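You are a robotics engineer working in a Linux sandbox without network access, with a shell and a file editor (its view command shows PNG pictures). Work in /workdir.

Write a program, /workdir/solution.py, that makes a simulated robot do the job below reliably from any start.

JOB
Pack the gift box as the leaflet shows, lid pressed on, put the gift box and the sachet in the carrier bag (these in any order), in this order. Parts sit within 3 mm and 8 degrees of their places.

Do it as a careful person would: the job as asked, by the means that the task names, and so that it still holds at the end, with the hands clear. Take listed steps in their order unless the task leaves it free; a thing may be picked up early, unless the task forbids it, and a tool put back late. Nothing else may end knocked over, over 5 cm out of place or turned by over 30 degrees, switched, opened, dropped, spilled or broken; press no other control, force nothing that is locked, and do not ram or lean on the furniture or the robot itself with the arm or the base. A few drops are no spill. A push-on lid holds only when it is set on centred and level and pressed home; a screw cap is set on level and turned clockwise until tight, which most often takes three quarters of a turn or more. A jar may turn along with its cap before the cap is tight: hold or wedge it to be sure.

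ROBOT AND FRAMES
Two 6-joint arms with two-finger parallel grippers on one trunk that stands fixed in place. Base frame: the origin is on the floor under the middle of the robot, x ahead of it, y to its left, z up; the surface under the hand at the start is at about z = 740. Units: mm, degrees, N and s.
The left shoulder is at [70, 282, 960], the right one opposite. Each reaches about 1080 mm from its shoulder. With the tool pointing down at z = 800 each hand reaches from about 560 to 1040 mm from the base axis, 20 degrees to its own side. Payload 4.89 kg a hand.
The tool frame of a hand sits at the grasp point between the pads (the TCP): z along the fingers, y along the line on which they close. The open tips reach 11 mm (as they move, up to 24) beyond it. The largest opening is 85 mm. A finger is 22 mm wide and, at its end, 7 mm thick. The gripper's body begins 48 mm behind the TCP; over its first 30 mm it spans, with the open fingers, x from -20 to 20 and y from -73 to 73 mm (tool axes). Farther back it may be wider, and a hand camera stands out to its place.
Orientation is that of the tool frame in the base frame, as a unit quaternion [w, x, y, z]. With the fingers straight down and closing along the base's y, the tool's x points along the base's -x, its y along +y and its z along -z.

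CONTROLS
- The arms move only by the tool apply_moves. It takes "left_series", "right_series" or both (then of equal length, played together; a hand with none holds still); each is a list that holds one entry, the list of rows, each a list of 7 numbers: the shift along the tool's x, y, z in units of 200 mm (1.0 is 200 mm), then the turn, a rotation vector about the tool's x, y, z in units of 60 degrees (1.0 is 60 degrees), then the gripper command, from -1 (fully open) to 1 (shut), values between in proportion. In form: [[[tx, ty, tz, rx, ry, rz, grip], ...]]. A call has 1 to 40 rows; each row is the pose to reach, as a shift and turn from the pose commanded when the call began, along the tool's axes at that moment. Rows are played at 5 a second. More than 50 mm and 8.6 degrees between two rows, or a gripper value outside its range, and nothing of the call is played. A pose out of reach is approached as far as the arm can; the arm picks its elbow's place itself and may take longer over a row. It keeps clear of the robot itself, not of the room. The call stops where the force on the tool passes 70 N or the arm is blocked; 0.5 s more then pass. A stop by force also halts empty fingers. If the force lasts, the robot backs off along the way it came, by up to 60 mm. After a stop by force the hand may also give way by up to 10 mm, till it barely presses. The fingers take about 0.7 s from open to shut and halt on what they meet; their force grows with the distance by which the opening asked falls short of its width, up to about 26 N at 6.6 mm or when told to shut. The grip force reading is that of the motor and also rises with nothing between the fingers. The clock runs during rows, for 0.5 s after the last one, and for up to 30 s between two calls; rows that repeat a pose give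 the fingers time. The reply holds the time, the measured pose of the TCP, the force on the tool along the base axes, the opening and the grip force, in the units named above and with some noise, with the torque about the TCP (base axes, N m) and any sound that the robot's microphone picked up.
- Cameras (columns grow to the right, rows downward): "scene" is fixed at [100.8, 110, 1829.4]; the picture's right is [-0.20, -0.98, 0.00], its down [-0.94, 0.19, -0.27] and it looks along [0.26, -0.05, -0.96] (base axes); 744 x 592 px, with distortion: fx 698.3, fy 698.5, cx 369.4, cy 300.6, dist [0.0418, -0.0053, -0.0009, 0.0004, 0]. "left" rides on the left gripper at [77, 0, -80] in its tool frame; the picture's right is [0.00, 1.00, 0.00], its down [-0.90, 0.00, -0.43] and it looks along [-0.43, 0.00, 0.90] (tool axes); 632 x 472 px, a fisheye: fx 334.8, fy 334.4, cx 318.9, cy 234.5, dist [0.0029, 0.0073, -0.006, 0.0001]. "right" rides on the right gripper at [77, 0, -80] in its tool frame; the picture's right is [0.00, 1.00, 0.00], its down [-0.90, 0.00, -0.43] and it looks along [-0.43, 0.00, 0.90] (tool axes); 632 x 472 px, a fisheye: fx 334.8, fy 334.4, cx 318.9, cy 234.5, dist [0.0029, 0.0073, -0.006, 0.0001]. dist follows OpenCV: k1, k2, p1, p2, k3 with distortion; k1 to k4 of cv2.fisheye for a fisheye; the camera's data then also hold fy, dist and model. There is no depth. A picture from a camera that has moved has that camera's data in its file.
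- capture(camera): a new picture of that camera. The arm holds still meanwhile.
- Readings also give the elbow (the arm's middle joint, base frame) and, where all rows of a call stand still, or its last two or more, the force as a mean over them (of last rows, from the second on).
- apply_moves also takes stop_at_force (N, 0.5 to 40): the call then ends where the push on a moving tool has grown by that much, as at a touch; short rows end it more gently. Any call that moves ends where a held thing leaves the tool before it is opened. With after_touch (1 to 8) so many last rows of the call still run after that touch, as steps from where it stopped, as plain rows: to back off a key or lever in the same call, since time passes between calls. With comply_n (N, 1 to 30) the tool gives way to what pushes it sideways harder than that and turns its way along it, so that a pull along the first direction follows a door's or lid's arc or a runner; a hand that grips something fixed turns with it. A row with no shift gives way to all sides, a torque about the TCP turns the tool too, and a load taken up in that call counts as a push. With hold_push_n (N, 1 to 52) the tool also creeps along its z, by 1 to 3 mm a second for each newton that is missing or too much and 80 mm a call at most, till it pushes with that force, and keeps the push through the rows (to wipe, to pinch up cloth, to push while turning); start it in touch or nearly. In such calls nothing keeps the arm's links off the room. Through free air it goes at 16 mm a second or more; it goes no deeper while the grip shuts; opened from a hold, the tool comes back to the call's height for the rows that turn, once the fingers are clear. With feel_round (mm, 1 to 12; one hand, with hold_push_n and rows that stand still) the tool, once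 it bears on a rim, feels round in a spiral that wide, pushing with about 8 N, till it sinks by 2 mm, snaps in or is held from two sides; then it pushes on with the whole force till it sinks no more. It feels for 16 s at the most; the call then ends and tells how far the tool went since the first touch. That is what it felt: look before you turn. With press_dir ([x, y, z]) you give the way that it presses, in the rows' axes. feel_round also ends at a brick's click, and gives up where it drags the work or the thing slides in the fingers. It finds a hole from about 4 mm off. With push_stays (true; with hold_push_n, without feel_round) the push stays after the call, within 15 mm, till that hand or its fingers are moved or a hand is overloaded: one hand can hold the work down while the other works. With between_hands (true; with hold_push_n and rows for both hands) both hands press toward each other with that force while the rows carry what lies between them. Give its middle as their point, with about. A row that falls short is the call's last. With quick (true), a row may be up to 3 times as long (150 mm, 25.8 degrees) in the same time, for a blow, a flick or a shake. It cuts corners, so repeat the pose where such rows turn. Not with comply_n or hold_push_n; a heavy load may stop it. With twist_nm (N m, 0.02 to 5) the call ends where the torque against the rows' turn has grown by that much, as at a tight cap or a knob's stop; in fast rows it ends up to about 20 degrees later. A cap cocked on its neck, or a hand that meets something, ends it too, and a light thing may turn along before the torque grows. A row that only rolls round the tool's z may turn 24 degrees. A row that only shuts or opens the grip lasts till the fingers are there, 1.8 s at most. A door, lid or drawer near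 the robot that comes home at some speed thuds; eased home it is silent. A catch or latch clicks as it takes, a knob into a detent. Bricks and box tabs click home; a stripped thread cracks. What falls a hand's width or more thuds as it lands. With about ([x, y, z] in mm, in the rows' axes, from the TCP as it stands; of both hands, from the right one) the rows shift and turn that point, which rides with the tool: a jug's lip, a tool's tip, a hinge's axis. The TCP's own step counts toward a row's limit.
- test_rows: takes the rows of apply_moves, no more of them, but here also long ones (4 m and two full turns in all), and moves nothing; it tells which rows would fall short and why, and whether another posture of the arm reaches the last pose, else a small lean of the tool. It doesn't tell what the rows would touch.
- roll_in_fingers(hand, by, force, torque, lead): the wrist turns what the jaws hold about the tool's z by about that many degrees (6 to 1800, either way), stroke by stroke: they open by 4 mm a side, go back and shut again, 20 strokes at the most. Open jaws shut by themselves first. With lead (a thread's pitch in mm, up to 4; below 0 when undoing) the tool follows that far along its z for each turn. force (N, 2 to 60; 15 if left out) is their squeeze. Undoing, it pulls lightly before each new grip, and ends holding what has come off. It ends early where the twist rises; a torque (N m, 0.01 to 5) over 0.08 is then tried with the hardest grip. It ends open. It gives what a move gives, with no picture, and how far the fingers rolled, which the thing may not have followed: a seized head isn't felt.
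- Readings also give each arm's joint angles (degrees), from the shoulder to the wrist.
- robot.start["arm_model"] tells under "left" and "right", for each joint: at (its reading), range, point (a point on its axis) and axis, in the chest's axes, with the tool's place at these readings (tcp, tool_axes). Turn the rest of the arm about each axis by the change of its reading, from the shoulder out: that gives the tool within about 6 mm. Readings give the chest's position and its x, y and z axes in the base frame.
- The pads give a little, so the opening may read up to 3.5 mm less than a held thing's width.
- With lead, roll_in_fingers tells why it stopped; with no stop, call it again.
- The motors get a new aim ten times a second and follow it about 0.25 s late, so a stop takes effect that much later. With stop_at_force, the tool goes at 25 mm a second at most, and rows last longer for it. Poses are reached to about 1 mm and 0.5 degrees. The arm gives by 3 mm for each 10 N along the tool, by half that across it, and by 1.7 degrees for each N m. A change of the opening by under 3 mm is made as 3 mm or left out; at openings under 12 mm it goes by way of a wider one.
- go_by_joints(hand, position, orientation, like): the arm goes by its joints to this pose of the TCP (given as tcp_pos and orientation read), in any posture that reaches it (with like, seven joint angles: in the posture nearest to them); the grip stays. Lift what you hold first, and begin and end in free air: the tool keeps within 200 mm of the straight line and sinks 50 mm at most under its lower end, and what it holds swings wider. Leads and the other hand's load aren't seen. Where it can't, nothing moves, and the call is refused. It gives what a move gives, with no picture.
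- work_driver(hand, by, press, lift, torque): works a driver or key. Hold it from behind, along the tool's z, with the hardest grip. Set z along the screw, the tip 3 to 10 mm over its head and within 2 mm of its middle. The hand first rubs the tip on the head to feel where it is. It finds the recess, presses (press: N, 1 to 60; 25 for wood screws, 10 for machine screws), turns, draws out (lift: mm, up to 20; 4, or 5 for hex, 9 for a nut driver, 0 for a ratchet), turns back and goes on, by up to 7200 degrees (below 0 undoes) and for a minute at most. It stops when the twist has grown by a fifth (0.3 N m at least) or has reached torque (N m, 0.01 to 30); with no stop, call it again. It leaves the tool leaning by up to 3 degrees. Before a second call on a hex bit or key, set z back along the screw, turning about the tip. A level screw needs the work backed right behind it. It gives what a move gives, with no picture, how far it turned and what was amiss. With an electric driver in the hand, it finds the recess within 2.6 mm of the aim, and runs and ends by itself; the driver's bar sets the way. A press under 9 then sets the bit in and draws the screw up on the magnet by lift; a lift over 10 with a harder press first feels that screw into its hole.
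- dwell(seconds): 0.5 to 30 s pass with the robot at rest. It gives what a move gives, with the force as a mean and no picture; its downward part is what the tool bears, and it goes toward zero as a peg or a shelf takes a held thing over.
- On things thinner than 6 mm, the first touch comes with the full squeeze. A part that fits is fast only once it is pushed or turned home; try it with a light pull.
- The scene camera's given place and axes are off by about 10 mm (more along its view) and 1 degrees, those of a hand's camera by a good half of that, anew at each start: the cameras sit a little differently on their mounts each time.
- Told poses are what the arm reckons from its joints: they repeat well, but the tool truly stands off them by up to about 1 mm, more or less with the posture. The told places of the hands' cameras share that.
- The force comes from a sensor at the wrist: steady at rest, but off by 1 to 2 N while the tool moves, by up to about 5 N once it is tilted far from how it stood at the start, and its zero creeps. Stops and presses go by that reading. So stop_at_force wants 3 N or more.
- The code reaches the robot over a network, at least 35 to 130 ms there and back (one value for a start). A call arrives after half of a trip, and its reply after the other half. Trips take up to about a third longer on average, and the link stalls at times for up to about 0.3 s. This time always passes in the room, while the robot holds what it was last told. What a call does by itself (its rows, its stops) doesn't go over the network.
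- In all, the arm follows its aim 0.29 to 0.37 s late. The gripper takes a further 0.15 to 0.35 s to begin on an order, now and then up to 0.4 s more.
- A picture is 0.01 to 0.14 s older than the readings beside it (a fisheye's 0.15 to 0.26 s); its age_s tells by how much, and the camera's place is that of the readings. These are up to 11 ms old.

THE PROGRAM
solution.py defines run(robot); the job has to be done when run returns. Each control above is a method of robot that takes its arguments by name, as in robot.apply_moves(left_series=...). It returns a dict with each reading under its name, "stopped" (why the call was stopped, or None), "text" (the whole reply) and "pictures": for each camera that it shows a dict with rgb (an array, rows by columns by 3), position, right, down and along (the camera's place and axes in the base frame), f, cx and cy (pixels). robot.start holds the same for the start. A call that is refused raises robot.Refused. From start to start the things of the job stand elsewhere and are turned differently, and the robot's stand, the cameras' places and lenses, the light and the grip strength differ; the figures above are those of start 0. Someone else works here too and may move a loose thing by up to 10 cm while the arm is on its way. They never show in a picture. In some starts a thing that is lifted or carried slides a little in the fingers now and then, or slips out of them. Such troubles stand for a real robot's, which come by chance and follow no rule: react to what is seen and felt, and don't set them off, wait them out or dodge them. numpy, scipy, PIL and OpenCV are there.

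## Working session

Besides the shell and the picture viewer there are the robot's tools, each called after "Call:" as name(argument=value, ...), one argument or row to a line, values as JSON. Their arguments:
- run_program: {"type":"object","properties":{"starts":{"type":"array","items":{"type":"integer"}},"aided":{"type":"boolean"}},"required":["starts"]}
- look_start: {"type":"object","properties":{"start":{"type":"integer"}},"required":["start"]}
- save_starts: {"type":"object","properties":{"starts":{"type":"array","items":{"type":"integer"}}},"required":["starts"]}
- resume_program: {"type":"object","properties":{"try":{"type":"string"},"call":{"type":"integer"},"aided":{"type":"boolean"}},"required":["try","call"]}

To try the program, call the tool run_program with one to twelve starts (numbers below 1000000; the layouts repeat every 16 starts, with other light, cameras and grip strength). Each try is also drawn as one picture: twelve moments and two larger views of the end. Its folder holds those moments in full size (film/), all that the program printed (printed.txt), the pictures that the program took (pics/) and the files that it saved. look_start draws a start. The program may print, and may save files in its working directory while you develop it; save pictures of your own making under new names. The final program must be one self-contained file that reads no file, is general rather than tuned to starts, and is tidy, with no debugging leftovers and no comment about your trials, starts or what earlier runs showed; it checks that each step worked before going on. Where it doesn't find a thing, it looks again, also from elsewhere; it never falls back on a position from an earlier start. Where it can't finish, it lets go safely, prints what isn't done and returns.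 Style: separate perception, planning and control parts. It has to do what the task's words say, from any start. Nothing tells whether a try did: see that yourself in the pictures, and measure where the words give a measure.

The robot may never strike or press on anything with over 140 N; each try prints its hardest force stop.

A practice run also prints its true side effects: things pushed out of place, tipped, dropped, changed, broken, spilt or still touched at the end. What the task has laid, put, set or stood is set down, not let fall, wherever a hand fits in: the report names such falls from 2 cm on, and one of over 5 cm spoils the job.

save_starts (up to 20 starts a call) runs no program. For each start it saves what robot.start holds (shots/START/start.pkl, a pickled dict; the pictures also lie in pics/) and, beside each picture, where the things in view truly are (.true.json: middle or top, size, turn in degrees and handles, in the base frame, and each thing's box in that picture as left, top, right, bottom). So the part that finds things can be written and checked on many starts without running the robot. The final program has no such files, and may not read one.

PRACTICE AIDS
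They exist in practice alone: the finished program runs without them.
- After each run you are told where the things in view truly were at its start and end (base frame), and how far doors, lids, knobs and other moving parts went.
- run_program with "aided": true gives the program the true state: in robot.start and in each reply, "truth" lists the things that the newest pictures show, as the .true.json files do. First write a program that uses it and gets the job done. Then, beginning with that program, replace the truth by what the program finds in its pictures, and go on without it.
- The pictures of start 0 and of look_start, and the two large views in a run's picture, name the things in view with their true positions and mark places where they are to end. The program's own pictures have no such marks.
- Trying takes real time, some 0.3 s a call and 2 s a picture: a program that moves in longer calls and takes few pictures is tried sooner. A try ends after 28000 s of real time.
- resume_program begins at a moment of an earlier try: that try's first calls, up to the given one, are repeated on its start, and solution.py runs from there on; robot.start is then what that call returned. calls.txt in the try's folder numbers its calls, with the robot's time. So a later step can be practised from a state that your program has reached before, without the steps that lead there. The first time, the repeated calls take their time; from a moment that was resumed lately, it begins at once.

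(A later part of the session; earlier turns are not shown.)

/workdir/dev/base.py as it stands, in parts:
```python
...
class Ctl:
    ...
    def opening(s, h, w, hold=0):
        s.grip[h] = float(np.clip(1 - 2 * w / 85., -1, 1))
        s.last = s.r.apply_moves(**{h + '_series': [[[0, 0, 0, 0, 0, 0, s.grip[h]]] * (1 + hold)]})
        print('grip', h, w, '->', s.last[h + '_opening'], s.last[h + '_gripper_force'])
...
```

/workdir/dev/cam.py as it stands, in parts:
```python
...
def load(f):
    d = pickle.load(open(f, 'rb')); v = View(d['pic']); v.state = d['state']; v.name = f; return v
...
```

View /tmp/a.png

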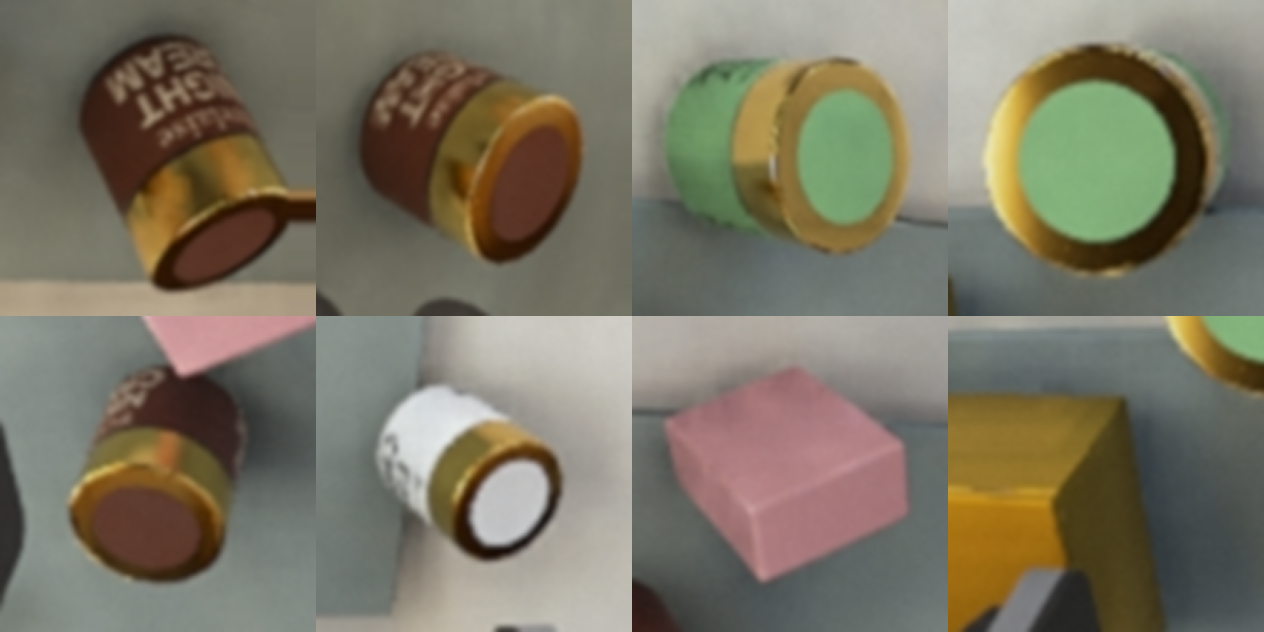

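```bash
cd /workdir; python3 -c "
import pickle,numpy as np,glob
from scipy.spatial.transform import Rotation as Rot
for h in ('left','right'):
  M=[]
  for f in sorted(glob.glob('runs/003_start6/%s_*.pkl'%h)):
    d=pickle.load(open(f,'rb'));p=d['pic'];d=d['state']
    q=d[h+'_orientation'];R=Rot.from_quat(q[1:]+q[:1]).as_matrix()
    M.append(np.r_[R.T@(p['position']-d[h+'_tcp_pos']),R.T@p['along']*57.3,(R.T@p['right'])[0]*57.3])
  M=np.array(M);print(M.mean(0).round(2),M.std(0).round(2)); print(M[:4].round(2))
"
cat > dev/p0_head.py <<'EOF'
"""Packs the gift box as its leaflet shows and puts the box and the sachet into the carrier bag.

The file has five parts: geometry, models of the things, perception, planning, control, and the
job that strings them together. Units are mm, degrees and N; a pose is a 4 x 4 matrix.
"""
import itertools
from dataclasses import dataclass, field

import cv2
import numpy as np
from scipy import ndimage
from scipy.spatial import ConvexHull
from scipy.spatial.transform import Rotation


class Trouble(Exception):
    """A step did not work out; the job looks again and tries once more."""


# ======================================================================================
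# Geometry
# ======================================================================================

X, Y, Z = np.eye(3)


def unit(v):
    v = np.asarray(v, float)
    return v / (np.linalg.norm(v, axis=-1, keepdims=True) + 1e-12)


def pose(p=(0, 0, 0), R=np.eye(3)):
    T = np.eye(4)
    T[:3, :3], T[:3, 3] = R, p
    return T


def shift(x=0.0, y=0.0, z=0.0):
    return pose((x, y, z))


def turn(axis, degrees):
    """A pure rotation about an axis through the origin."""
    return pose(R=cv2.Rodrigues(unit(axis) * np.radians(degrees))[0])


def twist(v):
    """The pose for three shifts and a rotation vector."""
    return pose(v[:3], cv2.Rodrigues(np.radians(np.asarray(v[3:6], float)))[0])


def rotation_vector(R):
    return Rotation.from_matrix(R[:3, :3]).as_rotvec(degrees=True)


def inverse(T):
    return pose(-T[:3, :3].T @ T[:3, 3], T[:3, :3].T)


def carry(T, points):
    return np.asarray(points, float) @ T[:3, :3].T + T[:3, 3]


def angle(a, b):
    return float(np.degrees(np.arccos(np.clip(unit(a) @ unit(b), -1, 1))))


def wrap(degrees, period=360):
    return (degrees + period / 2) % period - period / 2


def heading(v):
    return float(np.degrees(np.arctan2(v[1], v[0])))


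def apart(A, B):
    """Distance and angle between two poses."""
    return (float(np.linalg.norm(A[:3, 3] - B[:3, 3])),
            float(np.linalg.norm(rotation_vector(A[:3, :3].T @ B[:3, :3]))))


def levelled(T):
    """The pose with its z axis turned upright by the shortest way."""
    return pose(T[:3, 3], turn(np.cross(T[:3, 2], Z) + 1e-9 * X, angle(T[:3, 2], Z))[:3, :3] @ T[:3, :3])


def tool_down(p, yaw=0.0, pitch=0.0):
    """A tool pose with the fingers down; at yaw 0 the camera is on the robot's side."""
    return pose(p) @ turn(Z, yaw) @ turn(Y, 180 + pitch)


@dataclass
class Block:
    """An oriented cuboid: it hides things from a camera and is in a hand's way."""
    T: np.ndarray
    half: np.ndarray

    def moved(self, T):
        return Block(T @ self.T, self.half)

    def distance(self, points):
        """Signed distance of points from the block."""
        q = np.abs((points - self.T[:3, 3]) @ self.T[:3, :3]) - self.half
        return np.linalg.norm(np.maximum(q, 0), axis=-1) + np.minimum(q.max(axis=-1), 0)

    def hides(self, eye, points, margin):
        """Which of the points lie in or behind the block, seen from the eye."""
        origin = (eye - self.T[:3, 3]) @ self.T[:3, :3]
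        way = (points - eye) @ self.T[:3, :3] + 1e-9
        a, b = (-self.half - margin - origin) / way, (self.half + margin - origin) / way
        enter, leave = np.minimum(a, b).max(axis=-1), np.maximum(a, b).min(axis=-1)
        return (enter < leave) & (enter < 1) & (leave > 0)

    def skin(self, step):
        """Points all over the surface."""
        axes = [np.linspace(-h, h, int(np.ceil(2 * h / step)) + 1) for h in self.half]
        grid = np.stack(np.meshgrid(*axes), -1).reshape(-1, 3)
        return carry(self.T, grid[np.isclose(np.abs(grid), self.half).any(axis=1)])


def block(low, high):
    low, high = np.asarray(low, float), np.asarray(high, float)
    return Block(pose((low + high) / 2), np.abs(high - low) / 2)

EOF
cat > dev/p1_models.py <<'EOF'

# ======================================================================================
# Models: the gripper and the things of the job
# ======================================================================================

CAMERA_AT = np.array([77.0, 0.0, -80.0])
WIDEST = 85.0


def tip_reach(opening):
    """How far the finger tips stand beyond the TCP; they swing forward as they shut."""
    return float(np.sqrt(57.5 ** 2 - (opening / 2 - 5.7) ** 2) - 33.0)


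def bar(a, b, half_x, half_thickness):
    """A link of the finger mechanism between two points given as (y, z)."""
    a, b = np.array([0, *a], float), np.array([0, *b], float)
    along = unit(b - a)
    frame = pose((a + b) / 2, np.column_stack([X, np.cross(along, X), along]))
    return Block(frame, np.array([half_x, half_thickness, np.linalg.norm(b - a) / 2 + half_thickness]))


def finger_blocks(opening):
    """The two fingers and their links in the tool frame, the pads first."""
    y, tip = opening / 2, tip_reach(opening)
    inner, outer = (y + 7.5, tip - 44.5), (y + 25.5, tip - 51.0)
    knuckle = (62.0 - max(0.0, 44.0 - opening) * 0.14, -66.0 - opening * 0.25)
    parts = [block((-11, y, tip - 38), (11, y + 7.5, tip)),
             block((-7, y + 7.5, tip - 38), (7, y + 14, tip - 11)),
             bar(inner, outer, 13.5, 6.5), bar(inner, (13.2, -77.5), 19.5, 6.5), bar(outer, knuckle, 13.5, 6.5),
             bar(knuckle, (30.6, -83.5), 13.5, 6.5)]
    return [side for part in parts for side in (part, part.moved(turn(Z, 180)))]


PALM = [block((-30, -38, -92), (30, 38, -64)), block((-40, -40, -190), (40, 40, -92))]
CAMERA_HOUSING = [Block(pose(CAMERA_AT) @ turn(Y, -25.5) @ shift(z=-16), np.array([18.0, 18.0, 18.0]))]

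# Colour keys: weights on white-balanced RGB that are higher on a thing than around it.
GOLD_KEY = np.array([0.6, 0.4, -1.0])
PINK_KEY = np.array([1.0, -1.0, 0.0])
COPPER_KEY = np.array([1.0, -0.5, -0.5])
GREEN_KEY = np.array([-0.4, 1.0, -0.6])
WHITE_KEY = np.array([0.0, 0.0, 0.6])
DARK_KEY = np.array([-0.2, -0.2, -0.2])
NO_KEY = np.zeros(3)

OUTLINE, CORNER, MARK = 0, 1, 2


class Shape:
    """A rigid thing as cameras see it: sample points on its edges and on its coloured faces.

    An OUTLINE edge shows only against the background, a CORNER also between two faces in view,
    and a MARK wherever its face is in view.
    """

    def __init__(self, size):
        self.size = np.array(size, float)
        self.edge_rows, self.face_rows, self.corners = [], [], []

    def line(self, a, b, face1, face2, kind, key=NO_KEY, out=None, step=2.5):
        a, b = np.asarray(a, float), np.asarray(b, float)
        length = np.linalg.norm(b - a)
        count = max(1, int(length / step))
        out = unit(np.add(face1, face2)) if out is None else out
        for k in range(count):
            self.edge_rows.append([*(a + (b - a) * (k + 0.5) / count), *unit(b - a),
                                   *face1, *face2, *out, *key, kind])

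    def loop(self, ring, key=NO_KEY, face=Z):
        """A closed line on a flat face; the key is higher inside."""
        for a, b in zip(ring, np.roll(ring, -1, axis=0)):
            self.line(a, b, face, face, MARK, key, unit(np.cross(b - a, face)))

    def loft(self, rings, keys, step=2.5):
        """A convex body through level rings, from the foot up; one key for each band."""
        rings = np.array(rings, float)
        self.corners += list(rings.reshape(-1, 3))
        after = np.roll(rings, -1, axis=1)
        sides = unit(np.cross(after[1:] - rings[:-1], rings[1:] - after[:-1]))
        bands = [np.tile(-Z, (rings.shape[1], 1)), *sides, np.tile(Z, (rings.shape[1], 1))]
        for level, ring in enumerate(rings):
            key = keys[min(level, len(keys) - 1)]
            for k, point in enumerate(ring):
                edges = [(after[level, k], bands[level][k], bands[level + 1][k])]
                if level < len(sides):
                    edges.append((rings[level + 1, k], sides[level, k - 1], sides[level, k]))
                for end, face1, face2 in edges:
                    self.line(point, end, face1, face2, CORNER if face1 @ face2 < 0.5 else OUTLINE, key, step=step)

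    def paint(self, points, normals, colour):
        """Sample points that show the given colour class."""
        points = np.asarray(points, float)
        for point, normal in zip(points, np.broadcast_to(normals, points.shape)):
            self.face_rows.append([*point, *normal, COLOURS.index(colour)])

    def paint_cuboid(self, size, colour, step):
        half = np.array(size) / 2
        for axis, sign in itertools.product(range(3), (-1, 1)):
            spans = [[sign * h] if k == axis else np.linspace(-h + 2.5, h - 2.5, int(2 * h / step) + 2)
                     for k, h in enumerate(half)]
            if np.delete(half, axis).min() > 2.5:
                self.paint(list(itertools.product(*spans)), sign * np.eye(3)[axis], colour)

    def done(self):
        rows = np.array(self.edge_rows)
        self.at, self.along, self.face1, self.face2, self.out, self.key = np.split(rows[:, :18], 6, axis=1)
        self.kind = rows[:, 18].astype(int)
        self.paints = np.array(self.face_rows).reshape(-1, 7)
        self.corners = np.array(self.corners) if self.corners else block(-self.size / 2, self.size / 2).skin(1e3)
        return self


COLOURS = ["gold", "pink", "green", "brown", "white", "dark", "copper", "cap"]


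def rectangle(length, width, z, x=0.0):
    return np.array([[x + a * length / 2, b * width / 2, z] for a, b in ((1, 1), (-1, 1), (-1, -1), (1, -1))])


def circle(radius, z, x=0.0, count=40):
    t = np.arange(count) * 2 * np.pi / count
    return np.column_stack([x + radius * np.cos(t), radius * np.sin(t), np.full(count, z)])


def cuboid_shape(size, key, colour, step):
    shape = Shape(size)
    shape.loft([rectangle(*size[:2], z) for z in (-size[2] / 2, size[2] / 2)], [key], step)
    shape.paint_cuboid(size, colour, 4 * step)
    return shape.done()


def pot_shape(colour, key):
    shape = Shape((34, 34, 40))
    shape.loft([circle(16.3, -20), circle(17, -19.3), circle(17, CAP_FOOT), circle(17, 19.3), circle(16.3, 20)],
               [key, key, NO_KEY, NO_KEY], 1.5)
    shape.loop(circle(12, 20))
    ring = circle(17, CAP_FOOT)
    for a, b in zip(ring, np.roll(ring, -1, axis=0)):
        normal = unit((a + b) * (1, 1, 0))
        shape.line(a, b, normal, normal, MARK, out=Z)
    round_normals = circle(1, 0, count=12)
    for z in (-16, -9, -2):
        shape.paint(circle(17, z, count=12), round_normals, colour)
    for z in (10, 15):
        shape.paint(circle(17, z, count=12), round_normals, "cap")
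    shape.paint(np.vstack([circle(8.5, 20, count=10), circle(3.5, 20, count=4)]), Z, colour)
    shape.paint(circle(14.5, 20, count=12), Z, "cap")
    shape.paint(np.vstack([circle(13, -20, count=12), circle(6, -20, count=6)]), -Z, colour)
    return shape.done()


CAP_FOOT = 6.0
INSERT_SIZE = (175.6, 43.6, 24.0)
WELLS_X = (-66.0, -24.0, 18.0)
POCKET_X, SLOT_X = 54.0, 77.0


def insert_shape():
    shape = Shape(INSERT_SIZE)
    shape.loft([rectangle(*INSERT_SIZE[:2], z) for z in (-12, 12)], [DARK_KEY], 3.0)
    for ring in [circle(17.8, 12, x) for x in WELLS_X] + [rectangle(17.6, 33.6, 12, POCKET_X)]:
        shape.loop(ring)
    shape.loop(rectangle(3.6, 35.6, 12, SLOT_X), DARK_KEY / 2)
    shape.paint_cuboid(INSERT_SIZE, "dark", 14)
    return shape.done()


def box_shape():
    """The open box: a white neck on a gold foot."""
    shape = Shape((190, 58, 18))
    for length, width, sign in ((183.2, 51.6, 1), (177.2, 45.2, -1)):
        ring = rectangle(length, width, 9)
        for a, b in zip(ring, np.roll(ring, -1, axis=0)):
            shape.line(a, b, Z, sign * unit(np.cross(b - a, Z)), OUTLINE, WHITE_KEY, step=3.0)
    foot = rectangle(190, 58, -9)
    for a, b in zip(foot, np.roll(foot, -1, axis=0)):
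        side = unit(np.cross(b - a, Z))
        shape.line(a, b, side, side, MARK, GOLD_KEY, -Z, step=5.0)
    for x in np.linspace(-85, 85, 15):
        shape.paint([(x, -24.2, 9), (x, 24.2, 9)], Z, "white")
        shape.paint([(0.85 * x, -8, -6), (0.85 * x, 8, -6)], Z, "gold")
    shape.paint([(x, y, 9) for x in (-90.2, 90.2) for y in (-15, -5, 5, 15)], Z, "white")
    return shape.done()


def sachet_shape():
    """A stand-up pouch: a rounded foot that tapers to a flat seam."""
    shape = Shape((82, 34, 95))
    t = (np.arange(28) + 0.5) * 2 * np.pi / 28
    section = np.column_stack([np.sign(f(t)) * np.abs(f(t)) ** 0.55 for f in (np.cos, np.sin)])
    rings = [np.column_stack([section * (a, b), np.full(len(t), z)]) for z, a, b in SACHET_RINGS]
    shape.loft(rings, [COPPER_KEY], 3.0)
    for lower, upper in zip(rings, rings[1:]):
        middle = ((lower + upper) / 2)[::2]
        shape.paint(middle, unit(middle * (0.2, 1, 0)) + 0.15 * Z, "copper")
    shape.paint(rings[0][::2] * (0.7, 0.6, 1), -Z, "copper")
    return shape.done()


SACHET_RINGS = [(-47.5, 35, 14), (-35, 37, 17), (-18, 38.5, 16.5), (5, 40, 11.5), (28, 41, 5.5), (47.5, 41.5, 0.9)]

SHAPES = {
    "box": box_shape(),
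    "insert": insert_shape(),
    "face cream": pot_shape("white", NO_KEY),
    "clay mask": pot_shape("green", GREEN_KEY),
    "night cream": pot_shape("brown", DARK_KEY),
    "soap": cuboid_shape((16, 32, 40), PINK_KEY, "pink", 1.5),
    "tag": cuboid_shape((34, 2, 40), WHITE_KEY, "white", 1.2),
    "lid": cuboid_shape((190, 58, 41), GOLD_KEY, "gold", 3.5),
    "sachet": sachet_shape(),
}

EOF
cat > dev/p2_view.py <<'EOF'

# ======================================================================================
# Perception
# ======================================================================================

@dataclass
class Camera:
    """What is learnt about a hand's camera: where it truly sits, and its colour cast."""
    correction: np.ndarray = field(default_factory=lambda: np.eye(4))
    gain: np.ndarray = field(default_factory=lambda: np.ones(3))
    margin: float = 8.0


class View:
    """One picture of a hand's fisheye camera with the hand's pose and opening."""

    def __init__(self, picture, camera, tool, opening):
        self.camera, self.tool, self.opening = camera, tool, opening
        self.raw = cv2.GaussianBlur(np.asarray(picture["rgb"], np.float32), (0, 0), 0.7)
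        axes = np.column_stack([picture["right"], picture["down"], picture["along"]])
        self.told = pose(picture["position"], Rotation.from_matrix(axes).as_matrix())
        self.focal = np.array([picture["f"], picture.get("fy", picture["f"])])
        self.centre = np.array([picture["cx"], picture["cy"]])
        self.lens = np.array(picture["dist"][:4])
        self.hand = [part.moved(tool) for part in finger_blocks(opening)[:10] + PALM[:1]]

    @property
    def T(self):
        return self.told @ self.camera.correction

    def _bend(self, t2):
        k = self.lens
        return 1 + t2 * (k[0] + t2 * (k[1] + t2 * (k[2] + t2 * k[3])))

    def pixels(self, points):
        T = self.T
        q = (points - T[:3, 3]) @ T[:3, :3]
        r = np.hypot(q[..., 0], q[..., 1]) + 1e-9
        t = np.arctan2(r, q[..., 2])
        return q[..., :2] * (t * self._bend(np.minimum(t, 1.3) ** 2) / r)[..., None] * self.focal + self.centre

    def rays(self, pixels):
        m = (np.asarray(pixels, float) - self.centre) / self.focal
        d = np.linalg.norm(m, axis=-1) + 1e-9
        t = d
        for _ in range(4):
            t = d / self._bend(t * t)
        return np.concatenate([m * (np.sin(t) / d)[..., None], np.cos(t)[..., None]], -1) @ self.T[:3, :3].T

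    def slopes(self, points):
        """Pixels of points and their change for each mm along the base axes (n x 2 x 3)."""
        uv = self.pixels(points[:, None] + np.vstack([np.zeros(3), 0.01 * np.eye(3)]))
        return uv[:, 0], (uv[:, 1:] - uv[:, :1]).transpose(0, 2, 1) / 0.01

    def framed(self, uv, border=3):
        height, width = self.raw.shape[:2]
        inside = ((uv > border) & (uv < (width - 1 - border, height - 1 - border))).all(axis=-1)
        return inside & (np.linalg.norm((uv - self.centre) / self.focal, axis=-1) < 1.04)

    def shows(self, points, blocks=()):
        """Which points are in the picture and hidden neither by the hand nor by the blocks."""
        eye = self.T[:3, 3]
        seen = self.framed(self.pixels(points))
        for part in self.hand:
            seen &= ~part.hides(eye, points, self.camera.margin)
        for part in blocks:
            seen &= ~part.hides(eye, points, 1.0)
        return seen


def sample(image, uv):
    """Bilinear look-up at pixel places given as rows x columns x 2."""
    uv = uv.astype(np.float32)
    return cv2.remap(image, uv[..., 0], uv[..., 1], cv2.INTER_LINEAR, borderMode=cv2.BORDER_REPLICATE)


# ---- Fitting a shape's edges to pictures ---------------------------------------------

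@dataclass
class Edges:
    """Model points in view, and how far along their normals the picture's edges lie from them."""
    index: np.ndarray
    points: np.ndarray
    gradient: np.ndarray
    offset: np.ndarray
    weight: np.ndarray
    expected: np.ndarray


def find_edges(view, shape, T, reach, blocks=()):
    to_eye = unit(carry(inverse(T), view.T[:3, 3]) - shape.at)
    facing1, facing2 = (to_eye * shape.face1).sum(1), (to_eye * shape.face2).sum(1)
    outline = (facing1 > 0) != (facing2 > 0)
    marked = (shape.kind == MARK) & (facing1 > 0.2)
    crease = (shape.kind == CORNER) & (np.minimum(facing1, facing2) > 0.15)
    index = np.flatnonzero(outline | marked | crease)
    index = index[view.shows(carry(T, shape.at[index]), blocks)]
    if not len(index):
        return Edges(index, np.zeros((0, 3)), np.zeros((0, 3)), *np.zeros((3, 0)))
    points = carry(T, shape.at[index])
    uv, slopes = view.slopes(points)
    along = unit(np.einsum("nij,nj->ni", slopes, shape.along[index] @ T[:3, :3].T))
    normal = along[:, ::-1] * (1, -1)
    outward = np.einsum("nij,nj->ni", slopes, shape.out[index] @ T[:3, :3].T)
    normal *= np.where((normal * outward).sum(1) < 0, -1, 1)[:, None]

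    steps = np.arange(-np.ceil(reach) - 3, np.ceil(reach) + 3.5)
    line = uv[:, None] + steps[:, None] * normal[:, None]
    profile = sum(sample(view.raw, line + side * along[:, None]) for side in (-1.2, 0, 1.2)) / 3 * view.camera.gain
    strength = np.linalg.norm(profile[:, 2:] - profile[:, :-2], axis=2)
    key = shape.key[index] * ~crease[index, None]
    fall = np.einsum("nsc,nc->ns", profile[:, :-4] - profile[:, 4:], key)
    gate = np.where(key.any(axis=1)[:, None], np.clip(fall / 8, 0, 1), 1)
    before, here, after = strength[:, :-2], strength[:, 1:-1], strength[:, 2:]
    quality = np.where((here >= before) & (here > after), gate * here / (here + 12), 0)
    best = np.argmax(quality * np.exp(-0.5 * (steps[2:-2] / reach) ** 2), axis=1)
    rows = np.arange(len(index))
    a, b, c = before[rows, best], here[rows, best], after[rows, best]
    offset = steps[2:-2][best] + np.clip(0.5 * (a - c) / (a - 2 * b + c - 1e-6), -0.5, 0.5)
    expected = np.where(crease[index], 0.3, 1.0)
    weight = expected * np.clip((quality[rows, best] - 0.2) / 0.35, 0, 1)
    return Edges(index, points, np.einsum("ni,nij->nj", normal, slopes), offset, weight, expected)


def pose_slopes(edges, about):
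    """How the edges' offsets change with a shift and a turn about a point, in base axes."""
    return np.hstack([edges.gradient, np.radians(np.cross(edges.points - about, edges.gradient))])


def robust_weights(edges, left_over, reach):
    return edges.weight / (1 + (left_over / max(0.5, 0.3 * reach)) ** 2) ** 2 / EDGE_NOISE ** 2


def nudged(T, step):
    return pose(T[:3, 3] + step[:3], twist(step)[:3, :3] @ T[:3, :3])


def pose_error(T, guess):
    return np.concatenate([T[:3, 3] - guess[:3, 3], rotation_vector(T[:3, :3] @ guess[:3, :3].T)])


EDGE_NOISE = 1.5


@dataclass
class Fit:
    T: np.ndarray
    support: float
    count: int
    spread: np.ndarray


def fit_shape(views, shape, guess, slack, reaches=(6, 4, 2.5, 1.5), blocks=(), axes=np.eye(3), start=None):
    """The pose near the guess that lays the shape's edges on those of the pictures.

    slack gives the guess's uncertainty: shifts along and turns about the given axes.
    """
    frame = np.kron(np.eye(2), axes)
    prior = frame @ np.diag(1 / np.square(slack)) @ frame.T
    T = (guess if start is None else start).copy()
    for reach in reaches:
        found = [find_edges(view, shape, T, reach, blocks) for view in views]
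        edges = Edges(*(np.concatenate([getattr(e, name) for e in found]) for name in Edges.__annotations__))
        slopes, error, step = pose_slopes(edges, T[:3, 3]), pose_error(T, guess), np.zeros(6)
        for width in (2 * reach, reach, reach):
            weighted = slopes.T * robust_weights(edges, edges.offset - slopes @ step, width)
            normal = weighted @ slopes + prior
            step = np.linalg.solve(normal, weighted @ edges.offset - prior @ error)
        T = nudged(T, step)
    close = np.exp(-0.5 * ((edges.offset - slopes @ step) / 0.9) ** 2)
    support = float((edges.weight * close).sum() / (edges.expected.sum() + 3))
    return Fit(T, support, len(edges.index), np.sqrt(np.diag(frame.T @ np.linalg.inv(normal) @ frame)))


def calibrate(camera, views, things):
    """Finds where the camera truly sits from views of still things, given as (shape, pose).

    Returns the things' refined poses and the support of the view that fits worst.
    """
    poses = [T.copy() for _, T in things]
    size = 6 + 6 * len(things)
    prior = np.diag(1 / np.square([6, 6, 6, 1, 1, 1] + [30, 30, 30, 10, 10, 10] * len(things)))
    for reach in (14, 10, 7, 5, 3, 2, 1.5, 1.5):
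        rows = []
        for number, view in enumerate(views):
            for k, (shape, _) in enumerate(things):
                edges = find_edges(view, shape, poses[k], reach)
                slopes = np.zeros((len(edges.index), size))
                slopes[:, :6] = -pose_slopes(edges, view.T[:3, 3]) @ np.kron(np.eye(2), view.T[:3, :3])
                slopes[:, 6 + 6 * k:12 + 6 * k] = pose_slopes(edges, poses[k][:3, 3])
                rows.append((edges, slopes, number))
        error = np.concatenate([pose_error(camera.correction, np.eye(4)), np.zeros(size - 6)])
        step = np.zeros(size)
        for width in (2 * reach, reach, reach):
            normal, right = prior.copy(), -prior @ error
            for edges, slopes, _ in rows:
                weighted = slopes.T * robust_weights(edges, edges.offset - slopes @ step, width)
                normal, right = normal + weighted @ slopes, right + weighted @ edges.offset
            step = np.linalg.solve(normal, right)
        camera.correction = camera.correction @ twist(step[:6])
        poses = [nudged(T, step[6 + 6 * k:12 + 6 * k]) for k, T in enumerate(poses)]
    hits, expected = np.zeros(len(views)), np.full(len(views), 3.0)
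    for edges, slopes, number in rows:
        hits[number] += (edges.weight * np.exp(-0.5 * ((edges.offset - slopes @ step) / 0.9) ** 2)).sum()
        expected[number] += edges.expected.sum()
    return poses, hits / expected

EOF
cat > dev/lib.py <<'EOF'
import glob, pickle, json, sys, time, os
src = ''.join(open(f).read() for f in sorted(glob.glob('/workdir/dev/p[0-9]*_*.py')))
exec(compile(src, 'sol', 'exec'), globals())
np.set_printoptions(precision=2, suppress=True, linewidth=170)
NAMES = {'gift box': 'box', 'black box insert': 'insert', 'mini face cream pot': 'face cream', 'mini clay mask pot': 'clay mask', 'mini night cream pot': 'night cream', 'pink guest soap': 'soap', 'small thank-you tag': 'tag', 'gold box lid': 'lid', 'sachet': 'sachet', 'carrier bag': 'bag'}
def truth_of(s):
    out = {}
    for c in ('scene', 'left', 'right'):
        for t in json.load(open(f'/workdir/shots/{s % 16}/pics/000_{c}.true.json'))['things']:
            if t['name'] in NAMES: out.setdefault(NAMES[t['name']], t)
    return out
def tpose(t): return pose(t['centre']) @ turn(Z, t.get('yaw', -90))
def toolpose(st, h):
    q = st[h + '_orientation']; return pose(st[h + '_tcp_pos'], Rotation.from_quat(list(q[1:]) + [q[0]]).as_matrix())
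def loadview(f, cam, h):
    d = pickle.load(open(f, 'rb')); return View(d['pic'], cam, toolpose(d['state'], h), d['state'][h + '_opening'])
def overlay(view, items, scale=3, size=None, centre=None, gamma=0.8, blocks=()):
    im = cv2.resize((255 * np.clip(view.raw / 255, 0, 1) ** gamma).astype(np.uint8)[..., ::-1].copy(), None, fx=scale, fy=scale, interpolation=cv2.INTER_CUBIC)
    for shape, T in items:
        e = find_edges(view, shape, T, 1.5, blocks)
        for uv, w, o in zip(view.pixels(e.points), e.weight / e.expected, e.offset):
            cv2.circle(im, tuple(int(round(x * 4)) for x in (uv + 0.5) * scale - 0.5), 4, (0, 255, 0) if w > 0.3 and abs(o) < 1 else (0, 0, 255), -1, shift=2)
    if size:
        c = (view.pixels(items[0][1][:3, 3]) if centre is None else np.array(centre)) * scale
        im = cv2.getRectSubPix(im, size, (float(c[0]), float(c[1])))
    return im
def mosaic(ims, cols, f='/tmp/a.png'):
    ims = list(ims)
    while len(ims) % cols: ims.append(ims[0] * 0)
    cv2.imwrite(f, np.vstack([np.hstack(ims[k:k + cols]) for k in range(0, len(ims), cols)]))
EOF
cat > /tmp/t.py <<'EOF'
import sys; sys.path.insert(0,'/workdir/dev')
from lib import *
tr=truth_of(6)
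F=sorted(glob.glob('runs/003_start6/left_*.pkl'))
for idx in [range(14),[0,2,5,8],[1,3,6,7,9],[3,9,10,11,12,13],[2,3,5,8,9]]:
    cam=Camera(); V=[loadview(F[i],cam,'left') for i in idx]; t=time.time()
    P,s=calibrate(cam,V,[(SHAPES[n],tpose(tr[n])) for n in ('insert','box')])
    print(pose_error(cam.correction,np.eye(4)),s,[pose_error(p,tpose(tr[n])) for p,n in zip(P,('insert','box'))],round(time.time()-t,1))
    if len(V)==14: c0=cam;P0=P;V0=V
c0.margin=2
for v in V0:
    print([pose_error(fit_shape([v],SHAPES[n],p,[5,5,5,3,3,3]).T,p) for n,p in zip(('insert','box'),P0)])
pickle.dump((c0.correction,P0),open('dev/cal6.pkl','wb'))
EOF
python3 /tmp/t.py
```

```text
Traceback (most recent call last):
  File "<string>", line 8, in <module>
    q=d[h+'_orientation'];R=Rot.from_quat(q[1:]+q[:1]).as_matrix()
      ~^^^^^^^^^^^^^^^^^^
KeyError: 'left_orientation'
Traceback (most recent call last):
  File "/tmp/t.py", line 6, in <module>
    cam=Camera(); V=[loadview(F[i],cam,'left') for i in idx]; t=time.time()
                     ~~~~~~~~^^^^^^^^^^^^^^^^^
  File "/workdir/dev/lib.py", line 16, in loadview
    d = pickle.load(open(f, 'rb')); return View(d['pic'], cam, toolpose(d['state'], h), d['state'][h + '_opening'])
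                                                               ~~~~~~~~^^^^^^^^^^^^^^^
  File "/workdir/dev/lib.py", line 14, in toolpose
    q = st[h + '_orientation']; return pose(st[h + '_tcp_pos'], Rotation.from_quat(list(q[1:]) + [q[0]]).as_matrix())
        ~~^^^^^^^^^^^^^^^^^^^^
KeyError: 'left_orientation'
```

```bash
cd /workdir; python3 -c "
import pickle,numpy as np,glob
d=pickle.load(open('runs/003_start6/left_00_mid.pkl','rb'));print(d['state'])
import re
from scipy.spatial.transform import Rotation as Rot
L=[l for l in open('runs/003_start6/printed.txt')]
for i,l in enumerate(L):
    if l.startswith('snap left') and i<40:
        p=pickle.load(open('runs/003_start6/'+l.split()[1]+'.pkl','rb'))['pic']
        tcp=np.array(eval(re.search(r'-> (\[.*?\])',L[i-1]).group(1)))
        cmd=np.array(re.search(r'\[(.*?)\]',L[i-1]).group(1).split(),float)
        Rc=np.array([p['right'],p['down'],p['along']]).T
        print((Rc.T@(tcp-p['position'])).round(2),(tcp-cmd).round(1),p['age_s'])
"
```

```text
{'stopped': None, 'text': 'taken', 'taken': ''}
[2.0000e-02 3.4920e+01 1.0526e+02] [ 0.   0.1 -0.2] 0.173
[-4.0000e-02  3.4910e+01  1.0522e+02] [0.1 0.1 0.3] 0.178
[  0.16  35.08 105.28] [-0.4  0.2 -0.3] 0.174
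[  0.16  35.09 105.43] [ 0.4 -0.3  0.1] 0.181
[-6.0000e-02  3.5180e+01  1.0545e+02] [-0.8  0.2  0. ] 0.174
[  0.19  35.   105.05] [0.  0.2 0.3] 0.166
[  0.17  35.1  104.69] [ 0.  -0.1  0.2] 0.173
[  0.16  34.83 104.72] [-0.5 -0.6 -0.2] 0.178
[6.0000e-02 3.5080e+01 1.0509e+02] [0.  0.2 0.3] 0.194
[  0.42  35.36 105.19] [-0.6  0.   0.1] 0.168
[ -0.28  35.18 105.22] [ 1.  -0.2  0.1] 0.172
[  0.    35.1  104.95] [-0.8 -0.1  0.5] 0.178
[  0.    35.14 105.11] [ 0.2 -0.2 -0.4] 0.175
[9.0000e-02 3.5080e+01 1.0503e+02] [0.2 0.  0. ] 0.181
[-4.0000e-02  3.4800e+01  1.0509e+02] [-0.6  0.5 -0.3] 0.185
[1.0000e-02 3.4810e+01 1.0498e+02] [ 0.2  0.  -0.2] 0.181
[ -0.2   34.9  105.28] [-0.1  0.2  0. ] 0.177
[  0.22  35.1  104.97] [-0.6  0.   0.2] 0.199
[  0.25  35.14 105.08] [ 0.5 -0.1  0.3] 0.195
```

```bash
cd /workdir; python3 - <<'EOF'
import re
s=open('dev/p1_models.py').read()
s=s.replace('CAMERA_AT = np.array([77.0, 0.0, -80.0])\n','CAMERA_MOUNT = shift(76.9, 0, -79.85) @ turn(Y, -25.46) @ turn(Z, 90)\n')
s=s.replace('[Block(pose(CAMERA_AT) @ turn(Y, -25.5) @ shift(z=-16), ','[Block(CAMERA_MOUNT @ shift(z=-16), ')
open('dev/p1_models.py','w').write(s)
s=open('dev/p2_view.py').read()
s=s.replace('''camera, tool, opening):
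        self.camera, self.tool, self.opening = camera, tool, opening''','''camera, opening):
        self.camera = camera''')
s=s.replace('''        self.focal =''','''        self.tool = self.told @ inverse(CAMERA_MOUNT)
        self.focal =''').replace('part.moved(tool)','part.moved(self.tool)')
open('dev/p2_view.py','w').write(s)
s=open('dev/lib.py').read()
s=s.replace("def loadview(f, cam, h):","def loadview(f, cam, w=85):").replace("View(d['pic'], cam, toolpose(d['state'], h), d['state'][h + '_opening'])","View(d['pic'], cam, w)")
open('dev/lib.py','w').write(s)
EOF
sed -i "s/cam,'left')/cam)/" /tmp/t.py; python3 /tmp/t.py
```

```text
[-2.51 -0.2  -3.55 -0.69  0.08  0.06] [0.95 0.89 0.94 0.92 0.89 0.89 0.94 0.92 0.92 0.94 0.77 0.86 0.87 0.82] [array([-0.67, -0.07, -0.5 ,  0.08,  0.01, -0.25]), array([-0.75, -0.42, -0.48, -0.  ,  0.83, -0.3 ])] 0.3
[-2.43  0.3  -4.34 -0.64  0.08 -0.14] [0.96 0.95 0.94 0.94] [array([-0.73, -0.33, -0.09, -0.12, -0.57, -0.09]), array([-0.84, -0.54,  0.38, -0.13,  0.66, -0.13])] 0.1
[-2.56 -0.24 -3.76 -0.71  0.14 -0.22] [0.9  0.92 0.95 0.92 0.95] [array([-0.75, -0.23, -0.38,  0.03,  0.22, -0.  ]), array([-0.86, -0.1 , -0.17, -0.14,  1.48, -0.06])] 0.1
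[-2.33 -0.16 -3.31 -0.63  0.03  0.07] [0.93 0.93 0.76 0.9  0.88 0.85] [array([-0.63,  0.03, -0.6 ,  0.08, -0.03, -0.26]), array([-0.77, -0.27, -0.85, -0.02,  0.72, -0.32])] 0.1
[-2.2   0.18 -4.3  -0.65  0.02 -0.08] [0.95 0.91 0.93 0.94 0.94] [array([-0.75, -0.2 ,  0.06, -0.07, -0.16, -0.18]), array([-0.79, -0.41,  0.21, -0.17,  0.81, -0.25])] 0.1
[array([ 0.1 , -0.14, -0.58,  0.16, -0.72,  0.09]), array([-0.04, -0.23,  0.47, -0.01, -0.02,  0.01])]
[array([-0.32,  0.34,  1.04,  0.73,  0.42,  0.12]), array([-0.09,  0.17,  0.13, -0.7 ,  0.31, -0.26])]
[array([ 0.08,  0.08, -0.28, -0.01, -0.97, -0.08]), array([-0.25, -0.  ,  0.29, -0.11,  1.53, -0.01])]
[array([-0.04,  0.04,  0.31,  0.02,  0.02, -0.03]), array([-0.04,  0.34,  0.01, -0.68, -0.29, -0.19])]
[array([-0.35, -0.44, -1.3 , -0.36,  0.45,  0.01]), array([ 0.07, -0.02, -0.17, -0.97,  0.04, -0.02])]
[array([ 0.55, -0.24, -0.56,  0.02, -0.52,  0.18]), array([ 0.24, -0.24,  0.21, -0.01, -0.48,  0.01])]
[array([-0.11, -0.  , -0.36,  0.15,  0.15, -0.08]), array([-0.26, -0.  , -0.15, -0.01,  1.32, -0.01])]
[array([ 0.14, -0.01, -0.48, -0.04, -0.42,  0.02]), array([ 0.53, -0.25, -1.12,  0.92, -0.28,  0.27])]
[array([-0.13, -0.24, -0.24,  0.19, -0.31, -0.1 ]), array([-0.41, -0.15,  0.15, -0.33,  1.7 , -0.11])]
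[array([-0.06,  0.14, -0.26,  0.16,  0.37, -0.08]), array([ 0.09,  0.02, -0.61,  0.46,  0.39,  0.11])]
[array([ 0.48, -0.01, -0.24,  0.02, -0.45,  0.15]), array([ 0.74, -0.06, -0.16,  0.14, -1.04,  0.19])]
[array([ 0.2 ,  0.03,  0.11,  0.13, -0.23, -0.03]), array([ 1.01, -1.04, -1.56,  0.04, -1.16, -0.  ])]
[array([ 0.12, -0.17,  0.29,  0.27, -0.95, -0.  ]), array([-0.2 ,  0.01,  0.23,  0.04,  0.24,  0.03])]
[array([-0.13,  0.01,  0.13,  0.16, -0.17,  0.22]), array([-0.18,  0.17, -0.12,  0.05, -0.22,  0.1 ])]
```

```bash
cd /workdir; cat > /tmp/t.py <<'EOF'
import sys; sys.path.insert(0,'/workdir/dev')
from lib import *
tr=truth_of(6)
F=sorted(glob.glob('runs/003_start6/left_*.pkl'))
cam=Camera(); cam.correction,P0=pickle.load(open('dev/cal6.pkl','rb')); cam.margin=2
V=[loadview(f,cam) for f in F]
def groups(name,T,views,G):
    # G: dict name -> function(shape.at, shape.out)-> (n,3) displacement per unit
    sh=SHAPES[name]; A=[];b=[];W=[]
    D=np.stack([g(sh.at,sh.out) for g in G.values()],-1)
    for k,v in enumerate(views):
        e=find_edges(v,sh,T,2)
        if len(e.index)<20: continue
        a=np.zeros((len(e.index),len(G)+6+3*len(views)))
        a[:,:len(G)]=np.einsum('ni,nik->nk',e.gradient@T[:3,:3],D[e.index]); a[:,len(G):len(G)+6]=pose_slopes(e,T[:3,3]); a[:,len(G)+6+3*k:len(G)+9+3*k]=e.gradient
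        A.append(a);b.append(e.offset);W.append(e.weight)
    A=np.vstack(A);b=np.concatenate(b);W=np.concatenate(W);x=np.zeros(A.shape[1])
    pr=np.diag(np.r_[np.full(len(G)+6,0.01),np.full(3*len(views),1/0.15**2)])
    for it in range(8):
        w=W/(1+((b-A@x)/(0.5 if it>2 else 1.5))**2)**2
        x=np.linalg.solve((A.T*w)@A+pr,(A.T*w)@b)
    print(name,{k:round(float(v),2) for k,v in zip(G,x)},x[len(G):len(G)+6])
m=lambda c:c[:,None]*1.
inn=lambda a:(abs(a[:,0])<87.7)&(abs(a[:,1])<21.7)
G={'L':lambda a,o:m(abs(a[:,0])>87.7)*np.sign(a)*X/2,'W':lambda a,o:m(abs(a[:,1])>21.7)*np.sign(a)*Y/2,'H':lambda a,o:m(a[:,2]<0)*-Z}
G['r']=lambda a,o:m(inn(a)&(a[:,0]<40))*o
for k,x in enumerate(WELLS_X): G['x%d'%k]=lambda a,o,x=x:m(inn(a)&(abs(a[:,0]-x)<19))*X
for n,x,w in(('p',54,10),('s',77,3)):
    G[n+'x']=lambda a,o,x=x,w=w:m(inn(a)&(abs(a[:,0]-x)<w))*X
    G[n+'l']=lambda a,o,x=x,w=w:m(inn(a)&(abs(a[:,0]-x)<w))*o*X/2
    G[n+'w']=lambda a,o,x=x,w=w:m(inn(a)&(abs(a[:,0]-x)<w))*o*Y/2
groups('insert',P0[0],V[:14],G)
G={}
for n,c in(('outer',lambda a:(a[:,2]>0)&((abs(a[:,0])>90)|(abs(a[:,1])>24))),('inner',lambda a:(a[:,2]>0)&~((abs(a[:,0])>90)|(abs(a[:,1])>24))),('foot',lambda a:a[:,2]<0)):
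    G[n+'L']=lambda a,o,c=c:m(c(a)&(abs(a[:,0])>87.7))*np.sign(a)*X/2
    G[n+'W']=lambda a,o,c=c:m(c(a)&(abs(a[:,1])>22))*np.sign(a)*Y/2
G['H']=lambda a,o:m(a[:,2]<0)*-Z
groups('box',P0[1],V[:14],G)
fits={}
for n in ['lid','soap','tag','night cream','clay mask','face cream','sachet']:
    f=fit_shape(V,SHAPES[n],tpose(tr[n]),[5,5,5,10,10,10],(6,4,3,2,1.5,1.5)); fits[n]=f.T
    print(n,pose_error(f.T,tpose(tr[n])),round(f.support,2))
    if n in('lid','soap','tag'):
        s=SHAPES[n].size/2-0.01
        groups(n,f.T,V,{k:lambda a,o,i=i:m(abs(a[:,i])>s[i])*np.sign(a)*np.eye(3)[i]/2 for i,k in enumerate('LWH')})
    elif n!='sachet':
        r=lambda a:np.hypot(a[:,0],a[:,1]); rad=lambda a:unit(a*(1,1,0))
        groups(n,f.T,V,{'disc':lambda a,o:m(r(a)<13)*rad(a),'discz':lambda a,o:m(r(a)<13)*Z,'body':lambda a,o:m((r(a)>13)&(a[:,2]<5.9))*rad(a),'cap':lambda a,o:m((r(a)>13)&(a[:,2]>=5.9))*rad(a),'capz':lambda a,o:m(abs(a[:,2]-6)<.01)*Z,'H':lambda a,o:m(a[:,2]<-19)*-Z})
    else:
        G={}
        zs=[q[0] for q in SACHET_RINGS]
        for k,(z,aa,bb) in enumerate(SACHET_RINGS):
            h=lambda a,k=k:np.interp(a[:,2],zs,np.eye(len(zs))[k])
            G['a%d'%k]=lambda a,o,h=h,aa=aa:m(h(a))*a*X/aa
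            G['b%d'%k]=lambda a,o,h=h,bb=bb:m(h(a))*a*Y/bb
        groups(n,f.T,V[14:],G)
ims=[overlay(V[i],[(SHAPES[n],fits[n])],3,(316,316)) for n,i in [('sachet',18),('sachet',19),('sachet',20),('sachet',21),('night cream',13),('clay mask',11),('tag',15),('soap',11)]]
mosaic(ims,4)
EOF
python3 /tmp/t.py
```

```text
insert {'L': -0.03, 'W': -0.13, 'H': -0.84, 'r': 0.07, 'x0': 0.14, 'x1': 0.25, 'x2': 0.37, 'px': -0.02, 'pl': 0.08, 'pw': -0.05, 'sx': 0.02, 'sl': 0.1, 'sw': -0.18} [ 0.03  0.14  0.07 -0.16 -0.21 -0.01]
box {'outerL': 0.32, 'outerW': -0.24, 'innerL': 0.0, 'innerW': -0.52, 'footL': 0.0, 'footW': -0.51, 'H': -0.56} [ 0.02 -0.01 -0.04 -0.03 -0.83  0.01]
lid [-0.65  0.1  -0.57  0.07  0.25 -0.31] 0.83
lid {'L': -0.05, 'W': -0.3, 'H': -0.2} [ 0.15  0.06  0.26 -0.1  -0.18  0.04]
soap [-0.76  0.14 -0.44  0.45  0.1  -1.31] 0.69
soap {'L': -0.68, 'W': -0.7, 'H': -1.05} [ 0.01  0.08  0.88  0.09 -0.19  0.95]
tag [-0.01 -0.23  0.53  0.01  0.23 -0.46] 0.67
tag {'L': 0.12, 'W': 0.42, 'H': -1.04} [ 0.05  0.07  0.13 -0.01 -0.1   0.34]
night cream [ 0.19 -0.66  0.56 -0.24  0.14 -3.51] 0.65
night cream {'disc': -0.45, 'discz': 0.09, 'body': -0.03, 'cap': -0.34, 'capz': 1.25, 'H': -0.96} [ 0.01  0.01 -0.3   0.16  0.17  0.1 ]
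clay mask [ 0.15 -0.47  0.56 -0.27 -0.85  3.16] 0.69
clay mask {'disc': -0.42, 'discz': 0.46, 'body': 0.06, 'cap': -0.23, 'capz': 1.39, 'H': -2.33} [ 0.07 -0.09 -0.51  0.21  0.61  2.3 ]
face cream [-0.29  0.42  0.17  0.45 -9.64 -2.43] 0.58
face cream {'disc': -0.62, 'discz': -0.32, 'body': -0.2, 'cap': -0.4, 'capz': 0.57, 'H': -0.26} [ 0.16 -0.06  0.41  0.43 -3.08 -4.57]
sachet [-0.26 -0.62 -1.36  0.3   0.68  0.43] 0.57
sachet {'a0': -0.2, 'b0': 1.9, 'a1': 0.57, 'b1': -0.13, 'a2': 0.37, 'b2': -0.68, 'a3': -0.09, 'b3': -0.5, 'a4': -0.23, 'b4': -1.0, 'a5': -0.61, 'b5': 0.36} [ 0.05  0.09  0.12 -0.06 -0.54 -0.1 ]
```

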